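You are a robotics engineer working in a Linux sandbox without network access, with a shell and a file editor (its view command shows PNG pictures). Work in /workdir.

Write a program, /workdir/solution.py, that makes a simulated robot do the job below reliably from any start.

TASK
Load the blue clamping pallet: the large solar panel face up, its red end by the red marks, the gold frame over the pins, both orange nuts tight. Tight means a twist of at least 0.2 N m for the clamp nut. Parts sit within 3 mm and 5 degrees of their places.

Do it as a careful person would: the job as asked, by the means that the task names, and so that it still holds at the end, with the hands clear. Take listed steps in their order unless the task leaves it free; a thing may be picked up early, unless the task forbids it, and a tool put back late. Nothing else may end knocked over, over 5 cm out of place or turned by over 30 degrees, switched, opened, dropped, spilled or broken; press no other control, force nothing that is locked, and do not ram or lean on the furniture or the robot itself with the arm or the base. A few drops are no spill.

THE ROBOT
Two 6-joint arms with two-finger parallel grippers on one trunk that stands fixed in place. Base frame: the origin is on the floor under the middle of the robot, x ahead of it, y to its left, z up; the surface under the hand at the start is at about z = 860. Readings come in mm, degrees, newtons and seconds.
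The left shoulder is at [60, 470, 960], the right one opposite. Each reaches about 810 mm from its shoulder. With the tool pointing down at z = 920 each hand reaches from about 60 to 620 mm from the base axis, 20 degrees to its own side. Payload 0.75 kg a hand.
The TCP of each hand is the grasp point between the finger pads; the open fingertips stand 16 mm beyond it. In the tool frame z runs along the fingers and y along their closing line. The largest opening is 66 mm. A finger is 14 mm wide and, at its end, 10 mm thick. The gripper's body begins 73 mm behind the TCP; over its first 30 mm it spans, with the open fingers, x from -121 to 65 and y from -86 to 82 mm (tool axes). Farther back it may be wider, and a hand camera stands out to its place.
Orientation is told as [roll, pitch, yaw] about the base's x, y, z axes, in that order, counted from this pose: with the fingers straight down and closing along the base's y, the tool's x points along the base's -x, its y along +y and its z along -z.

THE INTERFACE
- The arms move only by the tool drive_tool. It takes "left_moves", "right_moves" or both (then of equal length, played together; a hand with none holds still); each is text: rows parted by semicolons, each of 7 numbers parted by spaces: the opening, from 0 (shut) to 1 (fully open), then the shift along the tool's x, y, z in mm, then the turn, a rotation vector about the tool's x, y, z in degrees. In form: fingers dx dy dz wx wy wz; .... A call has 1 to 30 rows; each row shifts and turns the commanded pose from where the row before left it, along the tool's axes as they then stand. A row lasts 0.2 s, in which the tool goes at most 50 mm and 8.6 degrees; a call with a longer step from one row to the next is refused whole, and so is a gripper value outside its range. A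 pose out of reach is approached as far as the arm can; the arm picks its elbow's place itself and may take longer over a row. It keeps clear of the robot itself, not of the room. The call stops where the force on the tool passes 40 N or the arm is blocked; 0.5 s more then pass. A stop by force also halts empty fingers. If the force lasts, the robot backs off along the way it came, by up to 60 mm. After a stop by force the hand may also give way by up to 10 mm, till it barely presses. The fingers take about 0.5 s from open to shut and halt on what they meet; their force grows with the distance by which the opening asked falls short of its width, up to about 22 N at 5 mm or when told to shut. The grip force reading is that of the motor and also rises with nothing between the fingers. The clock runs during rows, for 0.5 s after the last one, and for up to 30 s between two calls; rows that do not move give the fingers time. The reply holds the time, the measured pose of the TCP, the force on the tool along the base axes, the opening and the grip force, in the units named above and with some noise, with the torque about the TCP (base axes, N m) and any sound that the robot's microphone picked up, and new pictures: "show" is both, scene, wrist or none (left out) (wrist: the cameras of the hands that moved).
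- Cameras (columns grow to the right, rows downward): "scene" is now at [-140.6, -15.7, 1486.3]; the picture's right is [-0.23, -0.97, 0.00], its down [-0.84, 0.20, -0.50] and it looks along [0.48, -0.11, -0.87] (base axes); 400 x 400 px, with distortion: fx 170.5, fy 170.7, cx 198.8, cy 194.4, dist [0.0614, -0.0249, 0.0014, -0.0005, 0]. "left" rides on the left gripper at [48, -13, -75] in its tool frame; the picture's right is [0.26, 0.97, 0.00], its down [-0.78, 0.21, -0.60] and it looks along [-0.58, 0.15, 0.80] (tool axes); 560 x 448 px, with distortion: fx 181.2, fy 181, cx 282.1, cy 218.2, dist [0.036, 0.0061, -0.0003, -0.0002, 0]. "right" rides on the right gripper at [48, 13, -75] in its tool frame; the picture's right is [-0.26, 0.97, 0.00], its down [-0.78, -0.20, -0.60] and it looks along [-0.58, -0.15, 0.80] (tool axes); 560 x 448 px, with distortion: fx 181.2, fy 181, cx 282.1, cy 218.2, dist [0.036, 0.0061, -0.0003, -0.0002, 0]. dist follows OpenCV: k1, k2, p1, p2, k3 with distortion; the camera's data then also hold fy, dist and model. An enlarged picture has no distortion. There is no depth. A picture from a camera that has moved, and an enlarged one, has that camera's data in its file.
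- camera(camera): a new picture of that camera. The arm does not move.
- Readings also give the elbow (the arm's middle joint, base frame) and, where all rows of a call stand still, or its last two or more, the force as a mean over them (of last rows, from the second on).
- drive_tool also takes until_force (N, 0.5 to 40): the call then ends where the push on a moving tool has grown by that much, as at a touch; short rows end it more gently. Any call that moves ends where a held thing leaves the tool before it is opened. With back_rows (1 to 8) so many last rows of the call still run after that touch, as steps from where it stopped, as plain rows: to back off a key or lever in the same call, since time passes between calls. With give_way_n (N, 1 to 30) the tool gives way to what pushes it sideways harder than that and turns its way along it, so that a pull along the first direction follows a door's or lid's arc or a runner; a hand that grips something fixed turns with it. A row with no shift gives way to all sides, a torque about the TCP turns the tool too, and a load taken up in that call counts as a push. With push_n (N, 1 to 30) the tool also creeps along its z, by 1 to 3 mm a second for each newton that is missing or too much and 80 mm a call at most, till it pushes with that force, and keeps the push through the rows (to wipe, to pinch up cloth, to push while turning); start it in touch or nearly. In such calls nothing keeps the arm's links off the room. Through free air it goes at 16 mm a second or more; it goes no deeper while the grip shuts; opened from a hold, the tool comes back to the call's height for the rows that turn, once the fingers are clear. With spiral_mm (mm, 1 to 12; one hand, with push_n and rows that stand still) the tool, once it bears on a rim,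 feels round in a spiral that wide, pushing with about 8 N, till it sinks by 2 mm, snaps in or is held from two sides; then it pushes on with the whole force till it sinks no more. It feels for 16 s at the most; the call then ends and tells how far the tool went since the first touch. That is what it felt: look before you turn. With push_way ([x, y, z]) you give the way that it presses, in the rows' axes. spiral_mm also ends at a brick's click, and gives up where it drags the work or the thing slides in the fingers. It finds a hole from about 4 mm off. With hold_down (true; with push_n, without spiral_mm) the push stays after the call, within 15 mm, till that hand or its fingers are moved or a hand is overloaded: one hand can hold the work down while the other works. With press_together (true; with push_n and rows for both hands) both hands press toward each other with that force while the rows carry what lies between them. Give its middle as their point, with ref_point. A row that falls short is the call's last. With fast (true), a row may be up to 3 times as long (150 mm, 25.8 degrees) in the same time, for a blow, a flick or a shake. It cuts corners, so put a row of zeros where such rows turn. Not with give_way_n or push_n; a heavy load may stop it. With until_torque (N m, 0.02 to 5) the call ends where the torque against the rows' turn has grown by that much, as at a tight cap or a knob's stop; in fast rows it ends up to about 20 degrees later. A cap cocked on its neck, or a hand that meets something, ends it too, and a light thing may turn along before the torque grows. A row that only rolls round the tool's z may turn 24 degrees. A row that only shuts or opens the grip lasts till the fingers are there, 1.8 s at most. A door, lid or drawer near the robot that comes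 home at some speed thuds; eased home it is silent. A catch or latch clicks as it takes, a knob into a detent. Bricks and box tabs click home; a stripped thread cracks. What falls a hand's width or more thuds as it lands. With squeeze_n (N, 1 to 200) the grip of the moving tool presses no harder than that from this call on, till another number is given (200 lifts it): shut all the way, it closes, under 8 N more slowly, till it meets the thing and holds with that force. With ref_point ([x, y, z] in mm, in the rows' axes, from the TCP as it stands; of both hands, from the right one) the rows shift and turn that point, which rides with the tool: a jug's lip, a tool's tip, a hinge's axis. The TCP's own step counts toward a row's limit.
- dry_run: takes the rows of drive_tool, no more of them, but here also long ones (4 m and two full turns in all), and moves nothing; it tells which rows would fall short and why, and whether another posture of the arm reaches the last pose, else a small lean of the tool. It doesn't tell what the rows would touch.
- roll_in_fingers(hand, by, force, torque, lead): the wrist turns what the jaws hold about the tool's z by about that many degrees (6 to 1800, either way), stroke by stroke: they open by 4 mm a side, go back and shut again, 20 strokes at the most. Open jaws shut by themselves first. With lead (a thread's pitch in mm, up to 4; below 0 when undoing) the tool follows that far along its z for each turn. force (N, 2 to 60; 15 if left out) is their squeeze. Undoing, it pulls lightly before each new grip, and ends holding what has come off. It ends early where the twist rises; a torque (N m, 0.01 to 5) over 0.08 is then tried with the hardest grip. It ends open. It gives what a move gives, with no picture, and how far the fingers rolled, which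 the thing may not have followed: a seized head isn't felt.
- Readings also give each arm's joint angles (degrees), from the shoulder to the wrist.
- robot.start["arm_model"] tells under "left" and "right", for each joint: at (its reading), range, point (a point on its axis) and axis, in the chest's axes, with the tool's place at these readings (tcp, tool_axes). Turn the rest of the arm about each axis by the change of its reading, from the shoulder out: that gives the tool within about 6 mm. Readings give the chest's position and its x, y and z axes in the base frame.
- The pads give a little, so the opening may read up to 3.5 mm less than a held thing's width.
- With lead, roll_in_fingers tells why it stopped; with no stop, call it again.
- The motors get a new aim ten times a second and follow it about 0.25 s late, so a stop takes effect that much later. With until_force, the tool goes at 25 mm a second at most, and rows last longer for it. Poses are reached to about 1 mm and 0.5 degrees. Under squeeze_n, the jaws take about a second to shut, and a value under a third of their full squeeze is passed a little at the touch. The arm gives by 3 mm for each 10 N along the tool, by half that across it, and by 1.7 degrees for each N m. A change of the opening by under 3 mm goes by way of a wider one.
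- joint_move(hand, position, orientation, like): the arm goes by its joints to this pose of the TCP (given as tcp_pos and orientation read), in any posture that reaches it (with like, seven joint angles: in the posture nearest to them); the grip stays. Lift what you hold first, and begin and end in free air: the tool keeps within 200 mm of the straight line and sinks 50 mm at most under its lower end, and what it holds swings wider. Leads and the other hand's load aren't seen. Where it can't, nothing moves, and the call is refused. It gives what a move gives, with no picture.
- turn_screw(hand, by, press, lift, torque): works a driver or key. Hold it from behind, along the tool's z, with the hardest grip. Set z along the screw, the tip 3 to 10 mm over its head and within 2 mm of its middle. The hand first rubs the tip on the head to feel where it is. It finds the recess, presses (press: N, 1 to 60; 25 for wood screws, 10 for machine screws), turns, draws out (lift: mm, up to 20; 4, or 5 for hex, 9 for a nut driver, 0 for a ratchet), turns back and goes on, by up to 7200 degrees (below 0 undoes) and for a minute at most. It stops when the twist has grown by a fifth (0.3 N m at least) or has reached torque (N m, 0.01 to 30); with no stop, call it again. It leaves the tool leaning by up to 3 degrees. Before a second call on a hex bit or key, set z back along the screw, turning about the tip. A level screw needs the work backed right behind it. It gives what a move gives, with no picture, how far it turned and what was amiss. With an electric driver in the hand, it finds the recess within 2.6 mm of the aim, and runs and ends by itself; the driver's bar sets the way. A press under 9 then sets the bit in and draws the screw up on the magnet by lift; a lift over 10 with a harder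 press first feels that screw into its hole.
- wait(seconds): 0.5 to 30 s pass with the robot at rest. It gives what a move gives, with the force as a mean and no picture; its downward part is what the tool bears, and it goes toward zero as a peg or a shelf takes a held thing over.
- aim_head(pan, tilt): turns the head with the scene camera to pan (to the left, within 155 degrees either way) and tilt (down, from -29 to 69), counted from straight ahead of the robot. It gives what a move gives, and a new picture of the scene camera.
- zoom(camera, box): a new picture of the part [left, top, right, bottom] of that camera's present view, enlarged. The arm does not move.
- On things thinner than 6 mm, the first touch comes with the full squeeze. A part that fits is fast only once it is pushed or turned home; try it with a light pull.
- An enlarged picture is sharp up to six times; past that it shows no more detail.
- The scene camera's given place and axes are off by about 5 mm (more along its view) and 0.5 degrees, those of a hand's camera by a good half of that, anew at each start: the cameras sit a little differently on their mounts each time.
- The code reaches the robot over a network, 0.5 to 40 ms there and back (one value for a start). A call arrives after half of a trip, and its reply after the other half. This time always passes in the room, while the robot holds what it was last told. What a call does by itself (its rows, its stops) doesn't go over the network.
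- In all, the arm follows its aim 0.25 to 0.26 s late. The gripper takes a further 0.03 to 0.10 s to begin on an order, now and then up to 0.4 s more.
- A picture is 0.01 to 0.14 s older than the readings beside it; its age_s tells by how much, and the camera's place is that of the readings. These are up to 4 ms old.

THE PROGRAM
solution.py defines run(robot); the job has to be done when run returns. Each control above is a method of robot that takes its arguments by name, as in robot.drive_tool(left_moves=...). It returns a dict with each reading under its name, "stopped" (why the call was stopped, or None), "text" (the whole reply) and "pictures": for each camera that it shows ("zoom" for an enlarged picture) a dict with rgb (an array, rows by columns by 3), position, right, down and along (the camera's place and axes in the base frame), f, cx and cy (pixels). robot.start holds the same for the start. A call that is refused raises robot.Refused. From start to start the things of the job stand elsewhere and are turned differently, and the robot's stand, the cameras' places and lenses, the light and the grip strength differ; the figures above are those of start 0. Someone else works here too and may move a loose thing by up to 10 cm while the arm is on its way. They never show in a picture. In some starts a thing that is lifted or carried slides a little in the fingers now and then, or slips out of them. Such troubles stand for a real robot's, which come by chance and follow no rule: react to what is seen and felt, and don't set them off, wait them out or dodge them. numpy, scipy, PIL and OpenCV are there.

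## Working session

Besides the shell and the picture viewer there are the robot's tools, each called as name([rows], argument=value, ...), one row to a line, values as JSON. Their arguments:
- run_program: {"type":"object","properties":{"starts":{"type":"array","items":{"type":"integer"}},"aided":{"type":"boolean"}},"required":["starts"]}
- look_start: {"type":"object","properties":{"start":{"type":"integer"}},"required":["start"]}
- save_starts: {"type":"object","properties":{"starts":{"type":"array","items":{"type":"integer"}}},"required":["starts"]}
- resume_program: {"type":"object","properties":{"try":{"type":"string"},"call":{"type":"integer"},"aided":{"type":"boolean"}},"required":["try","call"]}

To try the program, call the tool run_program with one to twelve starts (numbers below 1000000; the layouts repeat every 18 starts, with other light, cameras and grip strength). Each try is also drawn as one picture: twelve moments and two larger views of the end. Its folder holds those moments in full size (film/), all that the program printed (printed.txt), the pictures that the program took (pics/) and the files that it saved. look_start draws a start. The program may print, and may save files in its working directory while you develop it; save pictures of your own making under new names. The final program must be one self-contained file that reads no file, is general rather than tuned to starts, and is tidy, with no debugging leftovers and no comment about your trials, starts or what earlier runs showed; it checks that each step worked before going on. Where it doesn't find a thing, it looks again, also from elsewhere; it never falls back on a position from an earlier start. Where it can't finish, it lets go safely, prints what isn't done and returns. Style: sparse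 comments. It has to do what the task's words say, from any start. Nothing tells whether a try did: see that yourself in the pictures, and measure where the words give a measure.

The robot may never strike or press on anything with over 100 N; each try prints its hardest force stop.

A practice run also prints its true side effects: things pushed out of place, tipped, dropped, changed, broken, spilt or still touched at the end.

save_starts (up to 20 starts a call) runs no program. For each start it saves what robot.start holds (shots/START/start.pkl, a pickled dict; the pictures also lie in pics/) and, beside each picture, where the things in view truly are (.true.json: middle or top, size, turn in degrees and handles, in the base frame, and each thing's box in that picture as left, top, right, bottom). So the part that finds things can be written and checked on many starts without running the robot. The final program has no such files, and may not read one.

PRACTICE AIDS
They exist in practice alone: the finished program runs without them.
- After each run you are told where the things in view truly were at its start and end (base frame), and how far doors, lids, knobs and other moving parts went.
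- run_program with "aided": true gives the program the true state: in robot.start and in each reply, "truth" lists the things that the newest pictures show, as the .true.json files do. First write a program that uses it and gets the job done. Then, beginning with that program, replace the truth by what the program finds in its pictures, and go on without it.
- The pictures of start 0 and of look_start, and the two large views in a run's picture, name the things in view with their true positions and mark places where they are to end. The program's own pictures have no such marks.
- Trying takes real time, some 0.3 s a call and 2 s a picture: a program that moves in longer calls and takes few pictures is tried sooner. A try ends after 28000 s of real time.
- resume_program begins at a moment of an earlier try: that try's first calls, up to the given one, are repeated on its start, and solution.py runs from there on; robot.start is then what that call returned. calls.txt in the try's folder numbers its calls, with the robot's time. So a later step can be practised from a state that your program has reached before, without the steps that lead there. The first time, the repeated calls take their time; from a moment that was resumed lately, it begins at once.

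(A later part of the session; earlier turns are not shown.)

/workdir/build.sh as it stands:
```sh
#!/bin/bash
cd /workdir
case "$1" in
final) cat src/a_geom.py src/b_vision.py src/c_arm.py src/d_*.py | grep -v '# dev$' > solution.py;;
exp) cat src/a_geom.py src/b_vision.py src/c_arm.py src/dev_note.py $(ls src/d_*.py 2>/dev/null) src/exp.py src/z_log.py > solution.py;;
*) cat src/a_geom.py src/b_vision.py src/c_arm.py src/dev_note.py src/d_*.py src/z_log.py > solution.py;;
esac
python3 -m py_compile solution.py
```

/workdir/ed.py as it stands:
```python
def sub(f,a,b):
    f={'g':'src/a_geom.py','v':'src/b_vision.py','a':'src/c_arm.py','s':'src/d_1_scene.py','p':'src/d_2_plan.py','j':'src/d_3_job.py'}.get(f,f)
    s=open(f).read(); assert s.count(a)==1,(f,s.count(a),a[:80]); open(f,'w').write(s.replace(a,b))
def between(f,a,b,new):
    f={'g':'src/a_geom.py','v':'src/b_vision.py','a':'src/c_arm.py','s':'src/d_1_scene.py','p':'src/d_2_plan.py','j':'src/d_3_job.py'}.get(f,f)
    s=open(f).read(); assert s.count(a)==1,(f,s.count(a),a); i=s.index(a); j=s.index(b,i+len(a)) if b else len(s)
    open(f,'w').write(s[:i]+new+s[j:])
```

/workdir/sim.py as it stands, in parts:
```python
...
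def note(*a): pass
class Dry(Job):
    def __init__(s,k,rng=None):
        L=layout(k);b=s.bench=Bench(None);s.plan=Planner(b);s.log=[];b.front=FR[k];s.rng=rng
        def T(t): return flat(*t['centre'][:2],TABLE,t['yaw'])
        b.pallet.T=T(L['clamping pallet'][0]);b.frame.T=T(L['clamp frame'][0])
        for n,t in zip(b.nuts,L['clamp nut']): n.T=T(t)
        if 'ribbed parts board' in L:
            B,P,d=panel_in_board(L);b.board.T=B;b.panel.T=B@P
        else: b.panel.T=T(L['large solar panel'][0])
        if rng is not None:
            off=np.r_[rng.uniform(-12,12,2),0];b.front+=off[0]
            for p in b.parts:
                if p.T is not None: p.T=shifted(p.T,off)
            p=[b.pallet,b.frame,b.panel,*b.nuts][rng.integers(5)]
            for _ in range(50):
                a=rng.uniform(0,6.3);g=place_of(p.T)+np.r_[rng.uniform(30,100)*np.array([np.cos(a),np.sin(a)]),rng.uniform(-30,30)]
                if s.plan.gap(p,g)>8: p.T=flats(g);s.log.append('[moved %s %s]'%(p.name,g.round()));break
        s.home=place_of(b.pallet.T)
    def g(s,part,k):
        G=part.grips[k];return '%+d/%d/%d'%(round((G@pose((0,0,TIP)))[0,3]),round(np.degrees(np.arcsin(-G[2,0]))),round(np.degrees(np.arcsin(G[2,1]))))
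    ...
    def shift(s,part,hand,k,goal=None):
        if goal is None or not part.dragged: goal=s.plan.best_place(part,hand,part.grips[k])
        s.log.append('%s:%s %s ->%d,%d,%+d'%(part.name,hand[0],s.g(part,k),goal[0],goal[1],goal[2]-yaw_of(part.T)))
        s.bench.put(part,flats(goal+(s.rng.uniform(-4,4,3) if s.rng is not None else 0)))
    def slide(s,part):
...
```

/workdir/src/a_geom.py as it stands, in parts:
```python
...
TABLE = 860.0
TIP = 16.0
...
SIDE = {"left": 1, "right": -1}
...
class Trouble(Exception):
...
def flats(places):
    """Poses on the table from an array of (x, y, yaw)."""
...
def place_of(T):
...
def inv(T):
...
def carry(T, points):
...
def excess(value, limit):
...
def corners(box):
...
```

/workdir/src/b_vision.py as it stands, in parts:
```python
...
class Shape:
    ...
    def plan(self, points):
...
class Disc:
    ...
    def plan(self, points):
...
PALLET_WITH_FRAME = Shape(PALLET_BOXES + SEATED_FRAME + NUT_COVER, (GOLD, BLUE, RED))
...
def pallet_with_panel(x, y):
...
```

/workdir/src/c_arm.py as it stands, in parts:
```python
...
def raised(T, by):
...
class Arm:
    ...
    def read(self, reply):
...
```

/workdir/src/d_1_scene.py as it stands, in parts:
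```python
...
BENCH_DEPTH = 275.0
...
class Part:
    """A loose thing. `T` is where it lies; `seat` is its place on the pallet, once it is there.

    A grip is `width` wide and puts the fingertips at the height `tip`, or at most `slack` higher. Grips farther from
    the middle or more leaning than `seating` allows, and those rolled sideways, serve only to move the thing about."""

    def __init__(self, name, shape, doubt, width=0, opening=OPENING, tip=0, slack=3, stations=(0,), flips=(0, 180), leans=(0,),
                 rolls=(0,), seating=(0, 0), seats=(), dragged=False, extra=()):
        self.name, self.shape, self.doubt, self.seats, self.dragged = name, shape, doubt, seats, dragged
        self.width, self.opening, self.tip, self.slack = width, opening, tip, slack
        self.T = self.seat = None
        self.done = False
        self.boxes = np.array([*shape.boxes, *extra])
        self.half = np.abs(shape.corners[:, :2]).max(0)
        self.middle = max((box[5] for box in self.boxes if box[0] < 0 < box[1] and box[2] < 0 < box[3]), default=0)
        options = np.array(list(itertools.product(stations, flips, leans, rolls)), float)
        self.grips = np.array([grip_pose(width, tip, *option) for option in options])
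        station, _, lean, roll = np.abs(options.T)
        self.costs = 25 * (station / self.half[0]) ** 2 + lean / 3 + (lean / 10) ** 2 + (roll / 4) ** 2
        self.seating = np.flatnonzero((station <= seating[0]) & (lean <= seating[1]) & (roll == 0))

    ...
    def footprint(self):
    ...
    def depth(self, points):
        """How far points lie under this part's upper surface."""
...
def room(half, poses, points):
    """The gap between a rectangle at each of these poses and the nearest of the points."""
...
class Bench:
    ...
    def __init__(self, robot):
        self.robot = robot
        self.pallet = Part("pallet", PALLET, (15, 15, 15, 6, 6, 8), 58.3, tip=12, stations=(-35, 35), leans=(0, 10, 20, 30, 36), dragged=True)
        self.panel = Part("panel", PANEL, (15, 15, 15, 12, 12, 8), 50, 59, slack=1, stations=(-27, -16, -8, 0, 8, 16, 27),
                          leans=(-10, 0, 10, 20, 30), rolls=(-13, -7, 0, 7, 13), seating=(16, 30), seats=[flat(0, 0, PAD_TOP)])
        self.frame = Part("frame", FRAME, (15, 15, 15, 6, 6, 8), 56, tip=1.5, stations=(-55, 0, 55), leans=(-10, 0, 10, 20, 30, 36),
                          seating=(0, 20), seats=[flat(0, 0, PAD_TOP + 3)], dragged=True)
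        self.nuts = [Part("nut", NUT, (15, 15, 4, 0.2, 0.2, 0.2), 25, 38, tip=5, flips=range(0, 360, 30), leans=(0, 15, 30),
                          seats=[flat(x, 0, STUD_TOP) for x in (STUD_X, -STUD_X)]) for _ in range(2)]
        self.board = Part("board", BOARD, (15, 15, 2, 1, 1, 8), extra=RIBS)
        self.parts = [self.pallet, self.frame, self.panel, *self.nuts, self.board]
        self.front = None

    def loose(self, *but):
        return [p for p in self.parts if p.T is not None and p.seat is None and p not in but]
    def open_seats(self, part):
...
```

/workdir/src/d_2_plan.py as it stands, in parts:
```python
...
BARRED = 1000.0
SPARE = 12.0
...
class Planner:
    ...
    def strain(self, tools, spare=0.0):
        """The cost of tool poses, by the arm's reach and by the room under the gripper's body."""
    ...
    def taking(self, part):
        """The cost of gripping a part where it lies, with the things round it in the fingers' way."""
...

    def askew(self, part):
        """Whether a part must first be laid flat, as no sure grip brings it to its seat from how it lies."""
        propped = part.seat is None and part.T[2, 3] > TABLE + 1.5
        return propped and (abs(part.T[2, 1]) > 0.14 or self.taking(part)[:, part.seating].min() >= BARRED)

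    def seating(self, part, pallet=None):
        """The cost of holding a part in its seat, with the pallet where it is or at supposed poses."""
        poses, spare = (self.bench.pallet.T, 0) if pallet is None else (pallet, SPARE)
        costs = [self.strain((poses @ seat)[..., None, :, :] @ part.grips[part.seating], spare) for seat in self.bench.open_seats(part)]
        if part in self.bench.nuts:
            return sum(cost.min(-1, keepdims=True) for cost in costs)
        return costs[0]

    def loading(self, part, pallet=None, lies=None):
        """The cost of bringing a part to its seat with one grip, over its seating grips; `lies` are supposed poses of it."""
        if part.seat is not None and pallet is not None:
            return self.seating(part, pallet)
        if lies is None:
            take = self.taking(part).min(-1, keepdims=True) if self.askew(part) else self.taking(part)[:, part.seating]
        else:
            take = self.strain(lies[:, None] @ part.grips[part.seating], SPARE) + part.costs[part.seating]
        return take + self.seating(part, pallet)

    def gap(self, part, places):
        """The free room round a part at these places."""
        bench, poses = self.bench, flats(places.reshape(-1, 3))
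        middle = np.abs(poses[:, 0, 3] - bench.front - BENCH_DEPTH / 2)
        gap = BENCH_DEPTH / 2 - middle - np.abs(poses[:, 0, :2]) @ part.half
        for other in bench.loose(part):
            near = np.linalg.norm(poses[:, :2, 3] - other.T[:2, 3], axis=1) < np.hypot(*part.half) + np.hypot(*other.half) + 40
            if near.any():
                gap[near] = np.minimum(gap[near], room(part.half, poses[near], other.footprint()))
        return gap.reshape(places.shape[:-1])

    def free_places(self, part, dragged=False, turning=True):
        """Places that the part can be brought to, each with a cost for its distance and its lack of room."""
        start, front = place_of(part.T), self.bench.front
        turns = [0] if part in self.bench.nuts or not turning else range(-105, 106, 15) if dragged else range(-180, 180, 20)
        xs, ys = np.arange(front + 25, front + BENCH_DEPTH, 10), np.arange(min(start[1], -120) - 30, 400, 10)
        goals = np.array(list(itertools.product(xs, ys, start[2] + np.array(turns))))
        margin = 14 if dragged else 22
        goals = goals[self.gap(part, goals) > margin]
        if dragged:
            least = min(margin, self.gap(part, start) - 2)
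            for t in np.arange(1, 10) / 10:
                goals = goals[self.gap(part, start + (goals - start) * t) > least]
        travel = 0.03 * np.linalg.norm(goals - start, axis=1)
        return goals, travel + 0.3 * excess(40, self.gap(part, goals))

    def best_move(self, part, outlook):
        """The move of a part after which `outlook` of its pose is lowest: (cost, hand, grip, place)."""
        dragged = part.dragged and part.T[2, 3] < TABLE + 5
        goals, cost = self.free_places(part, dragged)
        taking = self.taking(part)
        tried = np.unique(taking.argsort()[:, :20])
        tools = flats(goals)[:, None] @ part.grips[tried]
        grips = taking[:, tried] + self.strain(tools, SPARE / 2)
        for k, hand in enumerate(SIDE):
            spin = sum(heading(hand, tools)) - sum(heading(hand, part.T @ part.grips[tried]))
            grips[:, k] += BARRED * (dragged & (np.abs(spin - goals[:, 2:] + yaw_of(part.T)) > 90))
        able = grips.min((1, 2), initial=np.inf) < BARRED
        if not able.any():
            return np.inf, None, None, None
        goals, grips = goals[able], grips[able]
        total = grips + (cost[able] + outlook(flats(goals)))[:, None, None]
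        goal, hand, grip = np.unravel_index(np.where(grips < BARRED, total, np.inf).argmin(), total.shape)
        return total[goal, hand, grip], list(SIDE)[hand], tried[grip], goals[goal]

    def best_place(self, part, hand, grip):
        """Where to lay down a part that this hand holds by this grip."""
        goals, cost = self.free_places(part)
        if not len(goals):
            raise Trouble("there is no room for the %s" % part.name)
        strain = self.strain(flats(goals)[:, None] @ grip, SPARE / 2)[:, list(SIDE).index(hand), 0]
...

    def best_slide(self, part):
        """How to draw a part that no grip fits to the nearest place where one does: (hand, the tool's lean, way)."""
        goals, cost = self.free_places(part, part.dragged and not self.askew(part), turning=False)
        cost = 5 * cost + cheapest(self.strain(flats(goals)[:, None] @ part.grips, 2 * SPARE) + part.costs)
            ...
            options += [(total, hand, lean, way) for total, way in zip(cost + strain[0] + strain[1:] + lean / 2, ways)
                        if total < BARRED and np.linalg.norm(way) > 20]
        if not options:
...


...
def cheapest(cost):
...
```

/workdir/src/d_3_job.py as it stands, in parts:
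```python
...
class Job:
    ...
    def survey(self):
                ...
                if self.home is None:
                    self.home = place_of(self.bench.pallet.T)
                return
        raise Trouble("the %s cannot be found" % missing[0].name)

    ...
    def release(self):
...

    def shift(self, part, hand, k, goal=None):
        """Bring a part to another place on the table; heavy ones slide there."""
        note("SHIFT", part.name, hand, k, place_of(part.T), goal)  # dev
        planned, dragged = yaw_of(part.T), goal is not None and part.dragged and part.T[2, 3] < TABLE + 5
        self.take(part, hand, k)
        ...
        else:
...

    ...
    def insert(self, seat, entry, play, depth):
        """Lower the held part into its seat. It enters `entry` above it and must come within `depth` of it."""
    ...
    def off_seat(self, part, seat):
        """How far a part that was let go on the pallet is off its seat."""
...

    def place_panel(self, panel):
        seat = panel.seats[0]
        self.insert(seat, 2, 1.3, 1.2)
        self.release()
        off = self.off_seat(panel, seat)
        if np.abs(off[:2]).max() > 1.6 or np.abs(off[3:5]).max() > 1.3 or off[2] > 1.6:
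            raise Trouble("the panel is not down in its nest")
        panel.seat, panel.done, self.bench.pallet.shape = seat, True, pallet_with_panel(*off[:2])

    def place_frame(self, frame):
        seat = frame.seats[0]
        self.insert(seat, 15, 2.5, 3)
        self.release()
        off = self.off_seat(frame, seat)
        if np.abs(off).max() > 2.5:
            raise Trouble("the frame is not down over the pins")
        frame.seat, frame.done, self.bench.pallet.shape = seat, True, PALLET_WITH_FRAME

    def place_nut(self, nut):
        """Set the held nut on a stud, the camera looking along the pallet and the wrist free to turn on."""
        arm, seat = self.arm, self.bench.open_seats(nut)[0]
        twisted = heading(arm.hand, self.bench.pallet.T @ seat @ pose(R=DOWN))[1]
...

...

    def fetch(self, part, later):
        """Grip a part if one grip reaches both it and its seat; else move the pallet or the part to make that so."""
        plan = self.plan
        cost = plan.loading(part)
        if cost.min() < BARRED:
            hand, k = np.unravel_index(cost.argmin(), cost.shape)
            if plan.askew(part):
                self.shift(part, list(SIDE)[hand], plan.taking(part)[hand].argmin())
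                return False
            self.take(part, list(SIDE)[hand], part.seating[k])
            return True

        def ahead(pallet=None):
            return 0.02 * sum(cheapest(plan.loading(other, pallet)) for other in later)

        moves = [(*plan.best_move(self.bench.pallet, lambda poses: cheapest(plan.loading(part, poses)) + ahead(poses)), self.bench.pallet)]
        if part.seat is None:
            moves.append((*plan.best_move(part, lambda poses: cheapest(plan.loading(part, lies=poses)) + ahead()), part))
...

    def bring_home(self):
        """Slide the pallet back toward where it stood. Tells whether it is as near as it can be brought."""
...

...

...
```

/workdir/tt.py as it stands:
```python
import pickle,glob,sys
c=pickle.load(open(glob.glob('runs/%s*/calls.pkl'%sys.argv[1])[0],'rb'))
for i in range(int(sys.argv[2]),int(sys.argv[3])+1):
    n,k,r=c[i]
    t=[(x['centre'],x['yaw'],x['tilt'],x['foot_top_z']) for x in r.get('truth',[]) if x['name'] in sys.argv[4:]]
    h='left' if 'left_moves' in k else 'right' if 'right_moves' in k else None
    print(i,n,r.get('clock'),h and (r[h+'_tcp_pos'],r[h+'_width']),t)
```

View /workdir/tmp/a.png

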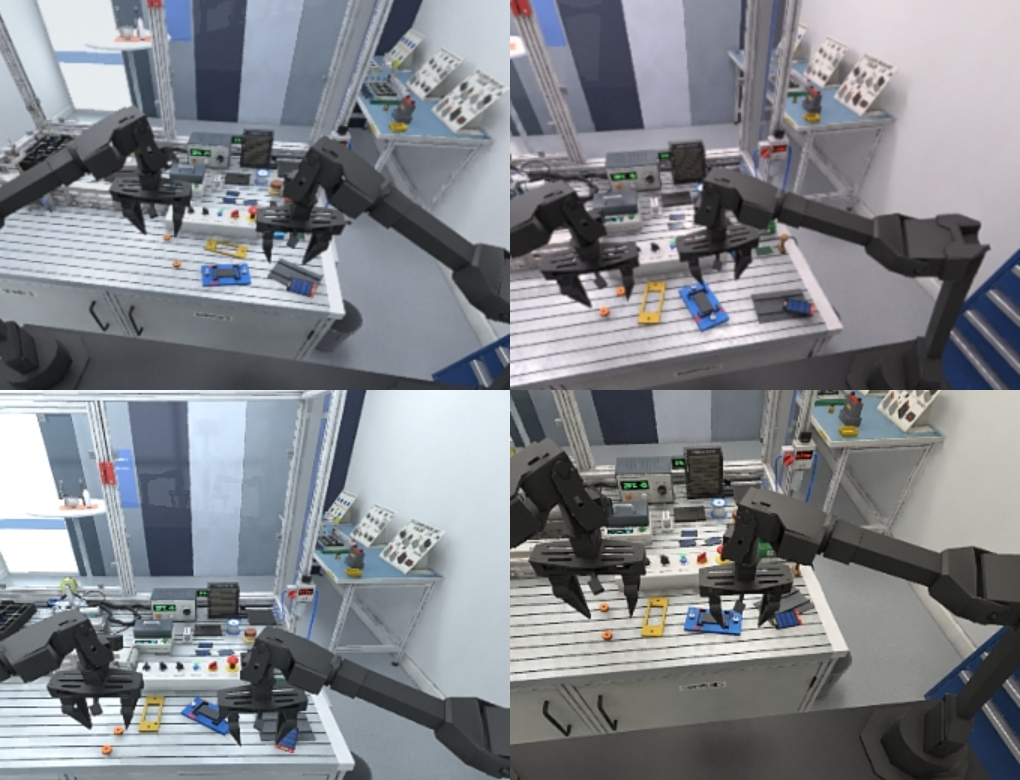

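```bash
cd /workdir && python3 - <<'E'
from ed import *
between('p','    def askew(self, part):','    def seating(self','')
sub('p','''        if lies is None:
            take = self.taking(part).min(-1, keepdims=True) if self.askew(part) else self.taking(part)[:, part.seating]
        else:
            take = self.strain(lies[:, None] @ part.grips[part.seating], SPARE) + part.costs[part.seating]
        return take + self.seating(part, pallet)
''','''        if lies is not None:
            plain = np.flatnonzero(part.grips[part.seating, 2, 1] ** 2 < 1e-6)
            take = self.strain(lies[:, None] @ part.grips[part.seating[plain]], SPARE) + part.costs[part.seating[plain]]
            return take + self.seating(part)[:, plain % self.seating(part).shape[1]]
        take = self.taking(part)[:, part.seating]
        few = np.unique(take.argsort()[:, :30]) if pallet is not None else np.arange(take.shape[1])
        return take[:, few] + self.seating(part, pallet, few)
''')
between('p','    def seating(self, part, pallet=None):','    def gap(self','''    def seating(self, part, pallet, grips):
        """The cost of holding a part in its seat, with the pallet where it is or at supposed poses."""
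        poses, spare = (self.bench.pallet.T, 0) if pallet is None else (pallet, SPARE)
        if part in self.bench.nuts:
            tools = [(poses @ seat)[..., None, :, :] @ part.grips[part.seating] for seat in self.bench.open_seats(part)]
            return sum(self.strain(each, spare).min(-1, keepdims=True) for each in tools)
        return self.strain((poses @ part.seats[0])[..., None, :, :] @ part.grips[grips], spare)

    def loading(self, part, pallet=None, lies=None):
        """The cost of bringing a part to its seat with one grip, and the grips weighed; `lies` are supposed poses of it."""
        if lies is not None:
            grips = part.seating[np.abs(part.grips[part.seating, 2, 1]) < 0.01]
            return self.strain(lies[:, None] @ part.grips[grips], SPARE) + part.costs[grips] + self.seating(part, None, grips)
        if part.seat is not None and pallet is not None:
            return self.seating(part, pallet, part.seating)
        take = self.taking(part)[:, part.seating]
        few = np.arange(len(part.seating)) if pallet is None else np.unique(take.argsort()[:, :30])
        return take[:, few] + self.seating(part, pallet, part.seating[few])

'''.replace("with one grip, and the grips weighed;","with one of its seating grips;"))
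sub('p','''        gap = BENCH_DEPTH / 2 - middle - np.abs(poses[:, 0, :2]) @ part.half
''','''        along, across = (np.abs(poses[:, :2, :2]) @ part.half).T
        gap = np.minimum(BENCH_DEPTH / 2 - middle - along, poses[:, 1, 3] - across - bench.right)
''')
sub('p','np.arange(min(start[1], -120) - 30, 400, 10)','np.arange(self.bench.right + 25, 400, 10)')
sub('p','part.dragged and not self.askew(part), turning','part.dragged and part.T[2, 3] < TABLE + 5, turning')
sub('p','''    def best_place(self''','''    def next_move(self, part, later):
        """What to move so that a part can be loaded: (thing, hand, grip, place), or None where no grip helps."""
        pallet = self.bench.pallet

        def ahead(poses=None):
            return 0.02 * sum(cheapest(self.loading(other, poses)) for other in later)

        def part_move():
            return (*self.best_move(part, lambda poses: cheapest(self.loading(part, lies=poses)) + ahead()), part)

        def making_room(poses):
            totals, stands = np.full(len(poses), np.inf), pallet.T
            useful = np.flatnonzero(cheapest(self.seating(part, poses, part.seating)) < BARRED)
            for k in useful[::len(useful) // 25 + 1]:
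                pallet.T = poses[k]
                totals[k] = part_move()[0]
            pallet.T = stands
            return totals

        moves = [(*self.best_move(pallet, lambda poses: cheapest(self.loading(part, poses)) + ahead(poses)), pallet)]
        if part.seat is None:
            moves.append(part_move())
            if min(move[0] for move in moves) >= BARRED:
                moves.append((*self.best_move(pallet, making_room), pallet))
        cost, hand, grip, place, thing = min(moves, key=lambda move: move[0])
        note("PLAN", part.name, np.array([m[0] for m in moves]))  # dev
        nearer = cost < self.loading(part).min() + ahead() and (part.seat is not None or self.taking(part).min() < BARRED)
        return (thing, hand, grip, place) if cost < BARRED or nearer else None

    def best_place(self''')
between('j','    def fetch(self, part, later):','    def bring_home','''    def fetch(self, part, later):
        """Grip a part if one grip reaches both it and its seat; else move the pallet or the part to make that so."""
        cost = self.plan.loading(part)
        if cost.min() < BARRED:
            hand, k = np.unravel_index(cost.argmin(), cost.shape)
            self.take(part, list(SIDE)[hand], part.seating[k])
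            return True
        move = self.plan.next_move(part, later)
        if move:
            self.shift(*move)
        elif part.seat is None:
            self.slide(part)
        else:
            raise Trouble("the pallet cannot be brought within reach")
        return False

''')
sub('j','def shift(self, part, hand, k, goal=None):','def shift(self, part, hand, k, goal):')
sub('j','goal is not None and part.dragged','part.dragged')
sub('s','rolls=(-13, -7, 0, 7, 13), seating=(16, 30)','rolls=(-13, -7, 0, 7, 13), seating=(27, 30)')
sub('s',' & (lean <= seating[1]) & (roll == 0))',' & (lean <= seating[1]))')
sub('s',' allows, and those rolled sideways, serve',' allows serve')
sub('s','''        self.front = None

''','''        self.front = self.right = None

''')
sub('j','''                    self.home = place_of(self.bench.pallet.T)
''','''                    self.home = place_of(self.bench.pallet.T)
                    self.bench.right = min(part.footprint()[:, 1].min() for part in self.bench.loose()) - 22
''')
between('j','    def place_panel(self, panel):','    def place_nut','''    def place_panel(self, panel):
        """Lay the panel into its nest; where the fingers would meet the pallet first, it drops the last bit."""
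        pallet, seat = self.bench.pallet, panel.seats[0]
        tips = corners((-7, 7, -36, 36, TIP, TIP))
        tips = np.vstack([tips, tips * (1, 0.76, 1)])
        stands = excess(pallet.depth(carry(pallet.T @ seat @ inv(self.arm.held_at), tips)).max(), 0)
        note("  stands", stands)  # dev
        self.insert(raised(seat, stands), 2, 1.3, 1.5)
        self.release()
        off = self.off_seat(panel, seat)
        if np.abs(off[:3]).max() < 1.6 and np.abs(off[3:5]).max() < 1.3:
            panel.seat, panel.done, pallet.shape = seat, True, pallet_with_panel(*off[:2])

    def place_frame(self, frame):
        seat = frame.seats[0]
        self.insert(seat, 15, 2.5, 3)
        self.release()
        if np.abs(self.off_seat(frame, seat)).max() < 2.5:
            frame.seat, frame.done, self.bench.pallet.shape = seat, True, PALLET_WITH_FRAME

''')
sub('sim.py',"        s.home=place_of(b.pallet.T)\n","        s.home=place_of(b.pallet.T)\n")
sub('sim.py',"        if rng is not None:\n            off","        b.right=min(p.footprint()[:,1].min() for p in b.loose())-22\n        if rng is not None:\n            off")
E
./build.sh; python3 sim.py 0 0 1 3 4 5 8 15 16| cut -c1-330; (python3 sim.py 10 1 2 4 9 10 17 0 3 5 > tmp/s1.txt &  python3 sim.py 10 6 7 8 11 12 13 14 15 16 > tmp/s2.txt; wait); cat tmp/s1.txt tmp/s2.txt | cut -c1-300
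```

```text
0 None 3 PANEL:r +0/0/-13 | pallet:r -35/0/0 ->338,-22,-15 | frame:l +55/10/0 ->378,77,+0 | FRAME:l +0/10/0 | pallet:l -35/0/0 ->338,97,-75 | NUT:l +0/0/0 | NUT:l +0/0/0 | pallet:r +35/20/0 ->348,-92,+90
1 None 22 PANEL:r +8/-10/13 | pallet:l -35/0/0 ->398,68,-15 | frame:r -55/36/0 ->498,98,+0 | FRAME:l +0/-10/0 | pallet:l -35/0/0 ->398,98,+0 | NUT:l +0/0/0 | NUT:l +0/0/0 | pallet:l -35/0/0 ->428,38,+15
3 None 2 PANEL:r +0/0/-7 | pallet:r -35/0/0 ->338,-6,-30 | FRAME:l +0/0/0 | pallet:l -35/0/0 ->358,53,+45 | NUT:l +0/0/0 | NUT:l +0/0/0 | pallet:r -35/10/0 ->368,-66,-15
4 None 14 PANEL:r +16/30/0 | pallet:r +35/30/0 ->459,41,+30 | frame:l +0/-10/0 ->559,321,+105 | FRAME:l +0/10/0 | pallet:l -35/10/0 ->449,141,+0 | NUT:l +0/0/0 | NUT:l +0/0/0 | pallet:l -35/36/0 ->529,11,+0 | pallet:r +35/36/0 ->549,1,-30
5 None 0 PANEL:r -16/10/0 | FRAME:l +0/0/0 | NUT:l +0/0/0 | NUT:l +0/0/0
8 None 2 PANEL:r +8/-10/0 | pallet:r +35/0/0 ->398,-34,+15 | FRAME:l +0/20/0 | pallet:l -35/10/0 ->408,105,-15 | NUT:l +0/0/0 | NUT:l +0/0/0 | pallet:r +35/30/0 ->468,-74,+0
15 None 22 slide panel r 0 [-32.  67.   0.] | PANEL:r +0/0/0 | pallet:r -35/0/0 ->328,-3,-60 | FRAME:l +0/0/0 | pallet:l -35/0/0 ->368,66,+30 | NUT:l +0/0/0 | NUT:l +0/0/0 | pallet:r -35/10/0 ->398,-73,+29
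16 None 0 PANEL:l -8/20/7 | FRAME:l +0/0/0 | NUT:l +0/0/0 | NUT:l +0/0/0
1 7 11 [moved frame [567.  10.  78.]] | PANEL:r -8/19/-13 | TROUBLE the frame cannot be brought to the pallet
10 7 13 [moved panel [ 492. -137.   87.]] | TROUBLE the panel cannot be brought to the pallet
```

```bash
cd /workdir && python3 - <<'E'
from ed import *
sub('p','''        travel = 0.03 * np.linalg.norm(goals - start, axis=1)
        return goals, travel + 0.3 * excess(40, self.gap(part, goals))
''','''        gap = self.gap(part, goals)
        return goals, 0.03 * np.linalg.norm(goals - start, axis=1) + 0.3 * excess(40, gap) + 3 * excess(21, gap)
''')
E
./build.sh; cat > tmp/dbg.py <<'E'
exec(open('sim.py').read().rsplit('if __name__',1)[0])
np.set_printoptions(precision=0,suppress=True,linewidth=200)
d=Dry(10,np.random.default_rng(710));b=d.bench;pl=d.plan
for p in b.parts: print(p.name,place_of(p.T))
print(b.front,b.right,'take',pl.taking(b.panel).min(-1))
g,c=pl.free_places(b.panel,turning=False)
r=cheapest(pl.strain(flats(g)[:, None] @ b.panel.grips, 2 * SPARE))
for i in np.argsort(5*c+r)[:4]: print(g[i],c[i],r[i])
print(g[g[:,1]<0])
E
python3 tmp/dbg.py
```

```text
pallet [412.   8. -40.]
frame [444. 193.   1.]
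panel [ 492. -137.   87.]
nut [394. 358. -64.]
nut [329. 304.  50.]
board [ 404. -170.  -90.]
276.53029643226466 -269.91834644827736 take [1791. 1051.]
[492.  95.  87.] 12.016654514827597 0.0
[502.  95.  87.] 12.042560381036218 0.0
[482. 305.  87.] 13.262475791103135 0.0
[482. 315.  87.] 13.562390700162103 0.0
[]
```

```bash
cd /workdir && python3 - <<'E'
from ed import *
between('p','    def gap(self, part, places):','    def best_move(self','''    def gap(self, part, places, *ignored):
        """The free room round a part at these places."""
        bench, poses = self.bench, flats(places.reshape(-1, 3))
        middle = np.abs(poses[:, 0, 3] - bench.front - BENCH_DEPTH / 2)
        along, across = (np.abs(poses[:, :2, :2]) @ part.half).T
        gap = np.minimum(BENCH_DEPTH / 2 + 8 - middle - along, poses[:, 1, 3] - across - bench.right)
        for other in bench.loose(part, *ignored):
            near = np.linalg.norm(poses[:, :2, 3] - other.T[:2, 3], axis=1) < np.hypot(*part.half) + np.hypot(*other.half) + 40
            if near.any():
                gap[near] = np.minimum(gap[near], room(part.half, poses[near], other.footprint()))
        return gap.reshape(places.shape[:-1])

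    def free_places(self, part, dragged=False, turning=True):
        """Places that the part can be brought to, each with a cost for its distance and its lack of room."""
        start, front = place_of(part.T), self.bench.front
        turns = [0] if part in self.bench.nuts or not turning else range(-105, 106, 15) if dragged else range(-180, 180, 20)
        xs, ys = np.arange(front + 25, front + BENCH_DEPTH, 10), np.arange(self.bench.right + 25, 400, 10)
        goals = np.array(list(itertools.product(xs, ys, start[2] + np.array(turns))))
        margin = 14 if dragged and turning else 18
        goals = goals[self.gap(part, goals) > margin]
        if dragged:
            under = [other for other in self.bench.loose(part) if room(part.half, part.T[None], other.footprint())[0] < -4]
            least = min(margin, self.gap(part, start, *under) - 2)
            for t in np.arange(1, 10) / 10:
                goals = goals[self.gap(part, start + (goals - start) * t, *under) > least]
        gap = self.gap(part, goals)
        return goals, 0.03 * np.linalg.norm(goals - start, axis=1) + 0.3 * excess(40, gap) + 3 * excess(21, gap)

''')
sub('p','self.free_places(part, part.dragged and part.T[2, 3] < TABLE + 5, turning=False)','self.free_places(part, dragged=True, turning=False)')
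sub('p','np.linalg.norm(way) > 20]','np.linalg.norm(way) > 10]')
E
./build.sh; python3 sim.py 0 0 1 4 15| cut -c1-330; (python3 sim.py 10 1 2 4 9 10 17 0 3 5 > tmp/s1.txt &  python3 sim.py 10 6 7 8 11 12 13 14 15 16 > tmp/s2.txt; wait); cat tmp/s1.txt tmp/s2.txt | cut -c1-300
```

```text
0 None 2 PANEL:r +0/0/-13 | pallet:r -35/0/0 ->328,-32,-15 | FRAME:l +0/10/0 | pallet:l -35/0/0 ->348,47,+45 | NUT:l +0/0/0 | NUT:l +0/0/0 | pallet:r -35/10/0 ->358,-72,-30
1 None 13 PANEL:r +8/-10/13 | pallet:l -35/0/0 ->408,98,-30 | frame:r -55/36/0 ->508,88,+0 | FRAME:l +0/20/0 | NUT:l +0/0/0 | NUT:l +0/0/0 | pallet:l -35/0/0 ->428,38,+30
4 None 2 PANEL:r +16/30/0 | pallet:r +35/36/0 ->479,61,-45 | FRAME:l +0/20/0 | pallet:l +35/10/0 ->479,151,+30 | NUT:l +0/0/0 | NUT:l +0/0/0 | pallet:l -35/20/0 ->509,41,+45 | pallet:r +35/36/0 ->549,1,-30
15 None 23 slide panel r 0 [-32.  77.   0.] | PANEL:r +0/0/0 | pallet:r -35/0/0 ->328,-3,-60 | FRAME:l +0/0/0 | pallet:l -35/0/0 ->358,56,+30 | NUT:l +0/0/0 | NUT:l +0/0/0 | pallet:r -35/10/0 ->398,-73,+29
1 7 10 [moved frame [567.  10.  78.]] | PANEL:r -8/19/-13 | TROUBLE the frame cannot be brought to the pallet
```

```bash
cd /workdir
./build.sh exp
```

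```text
(no output)
```

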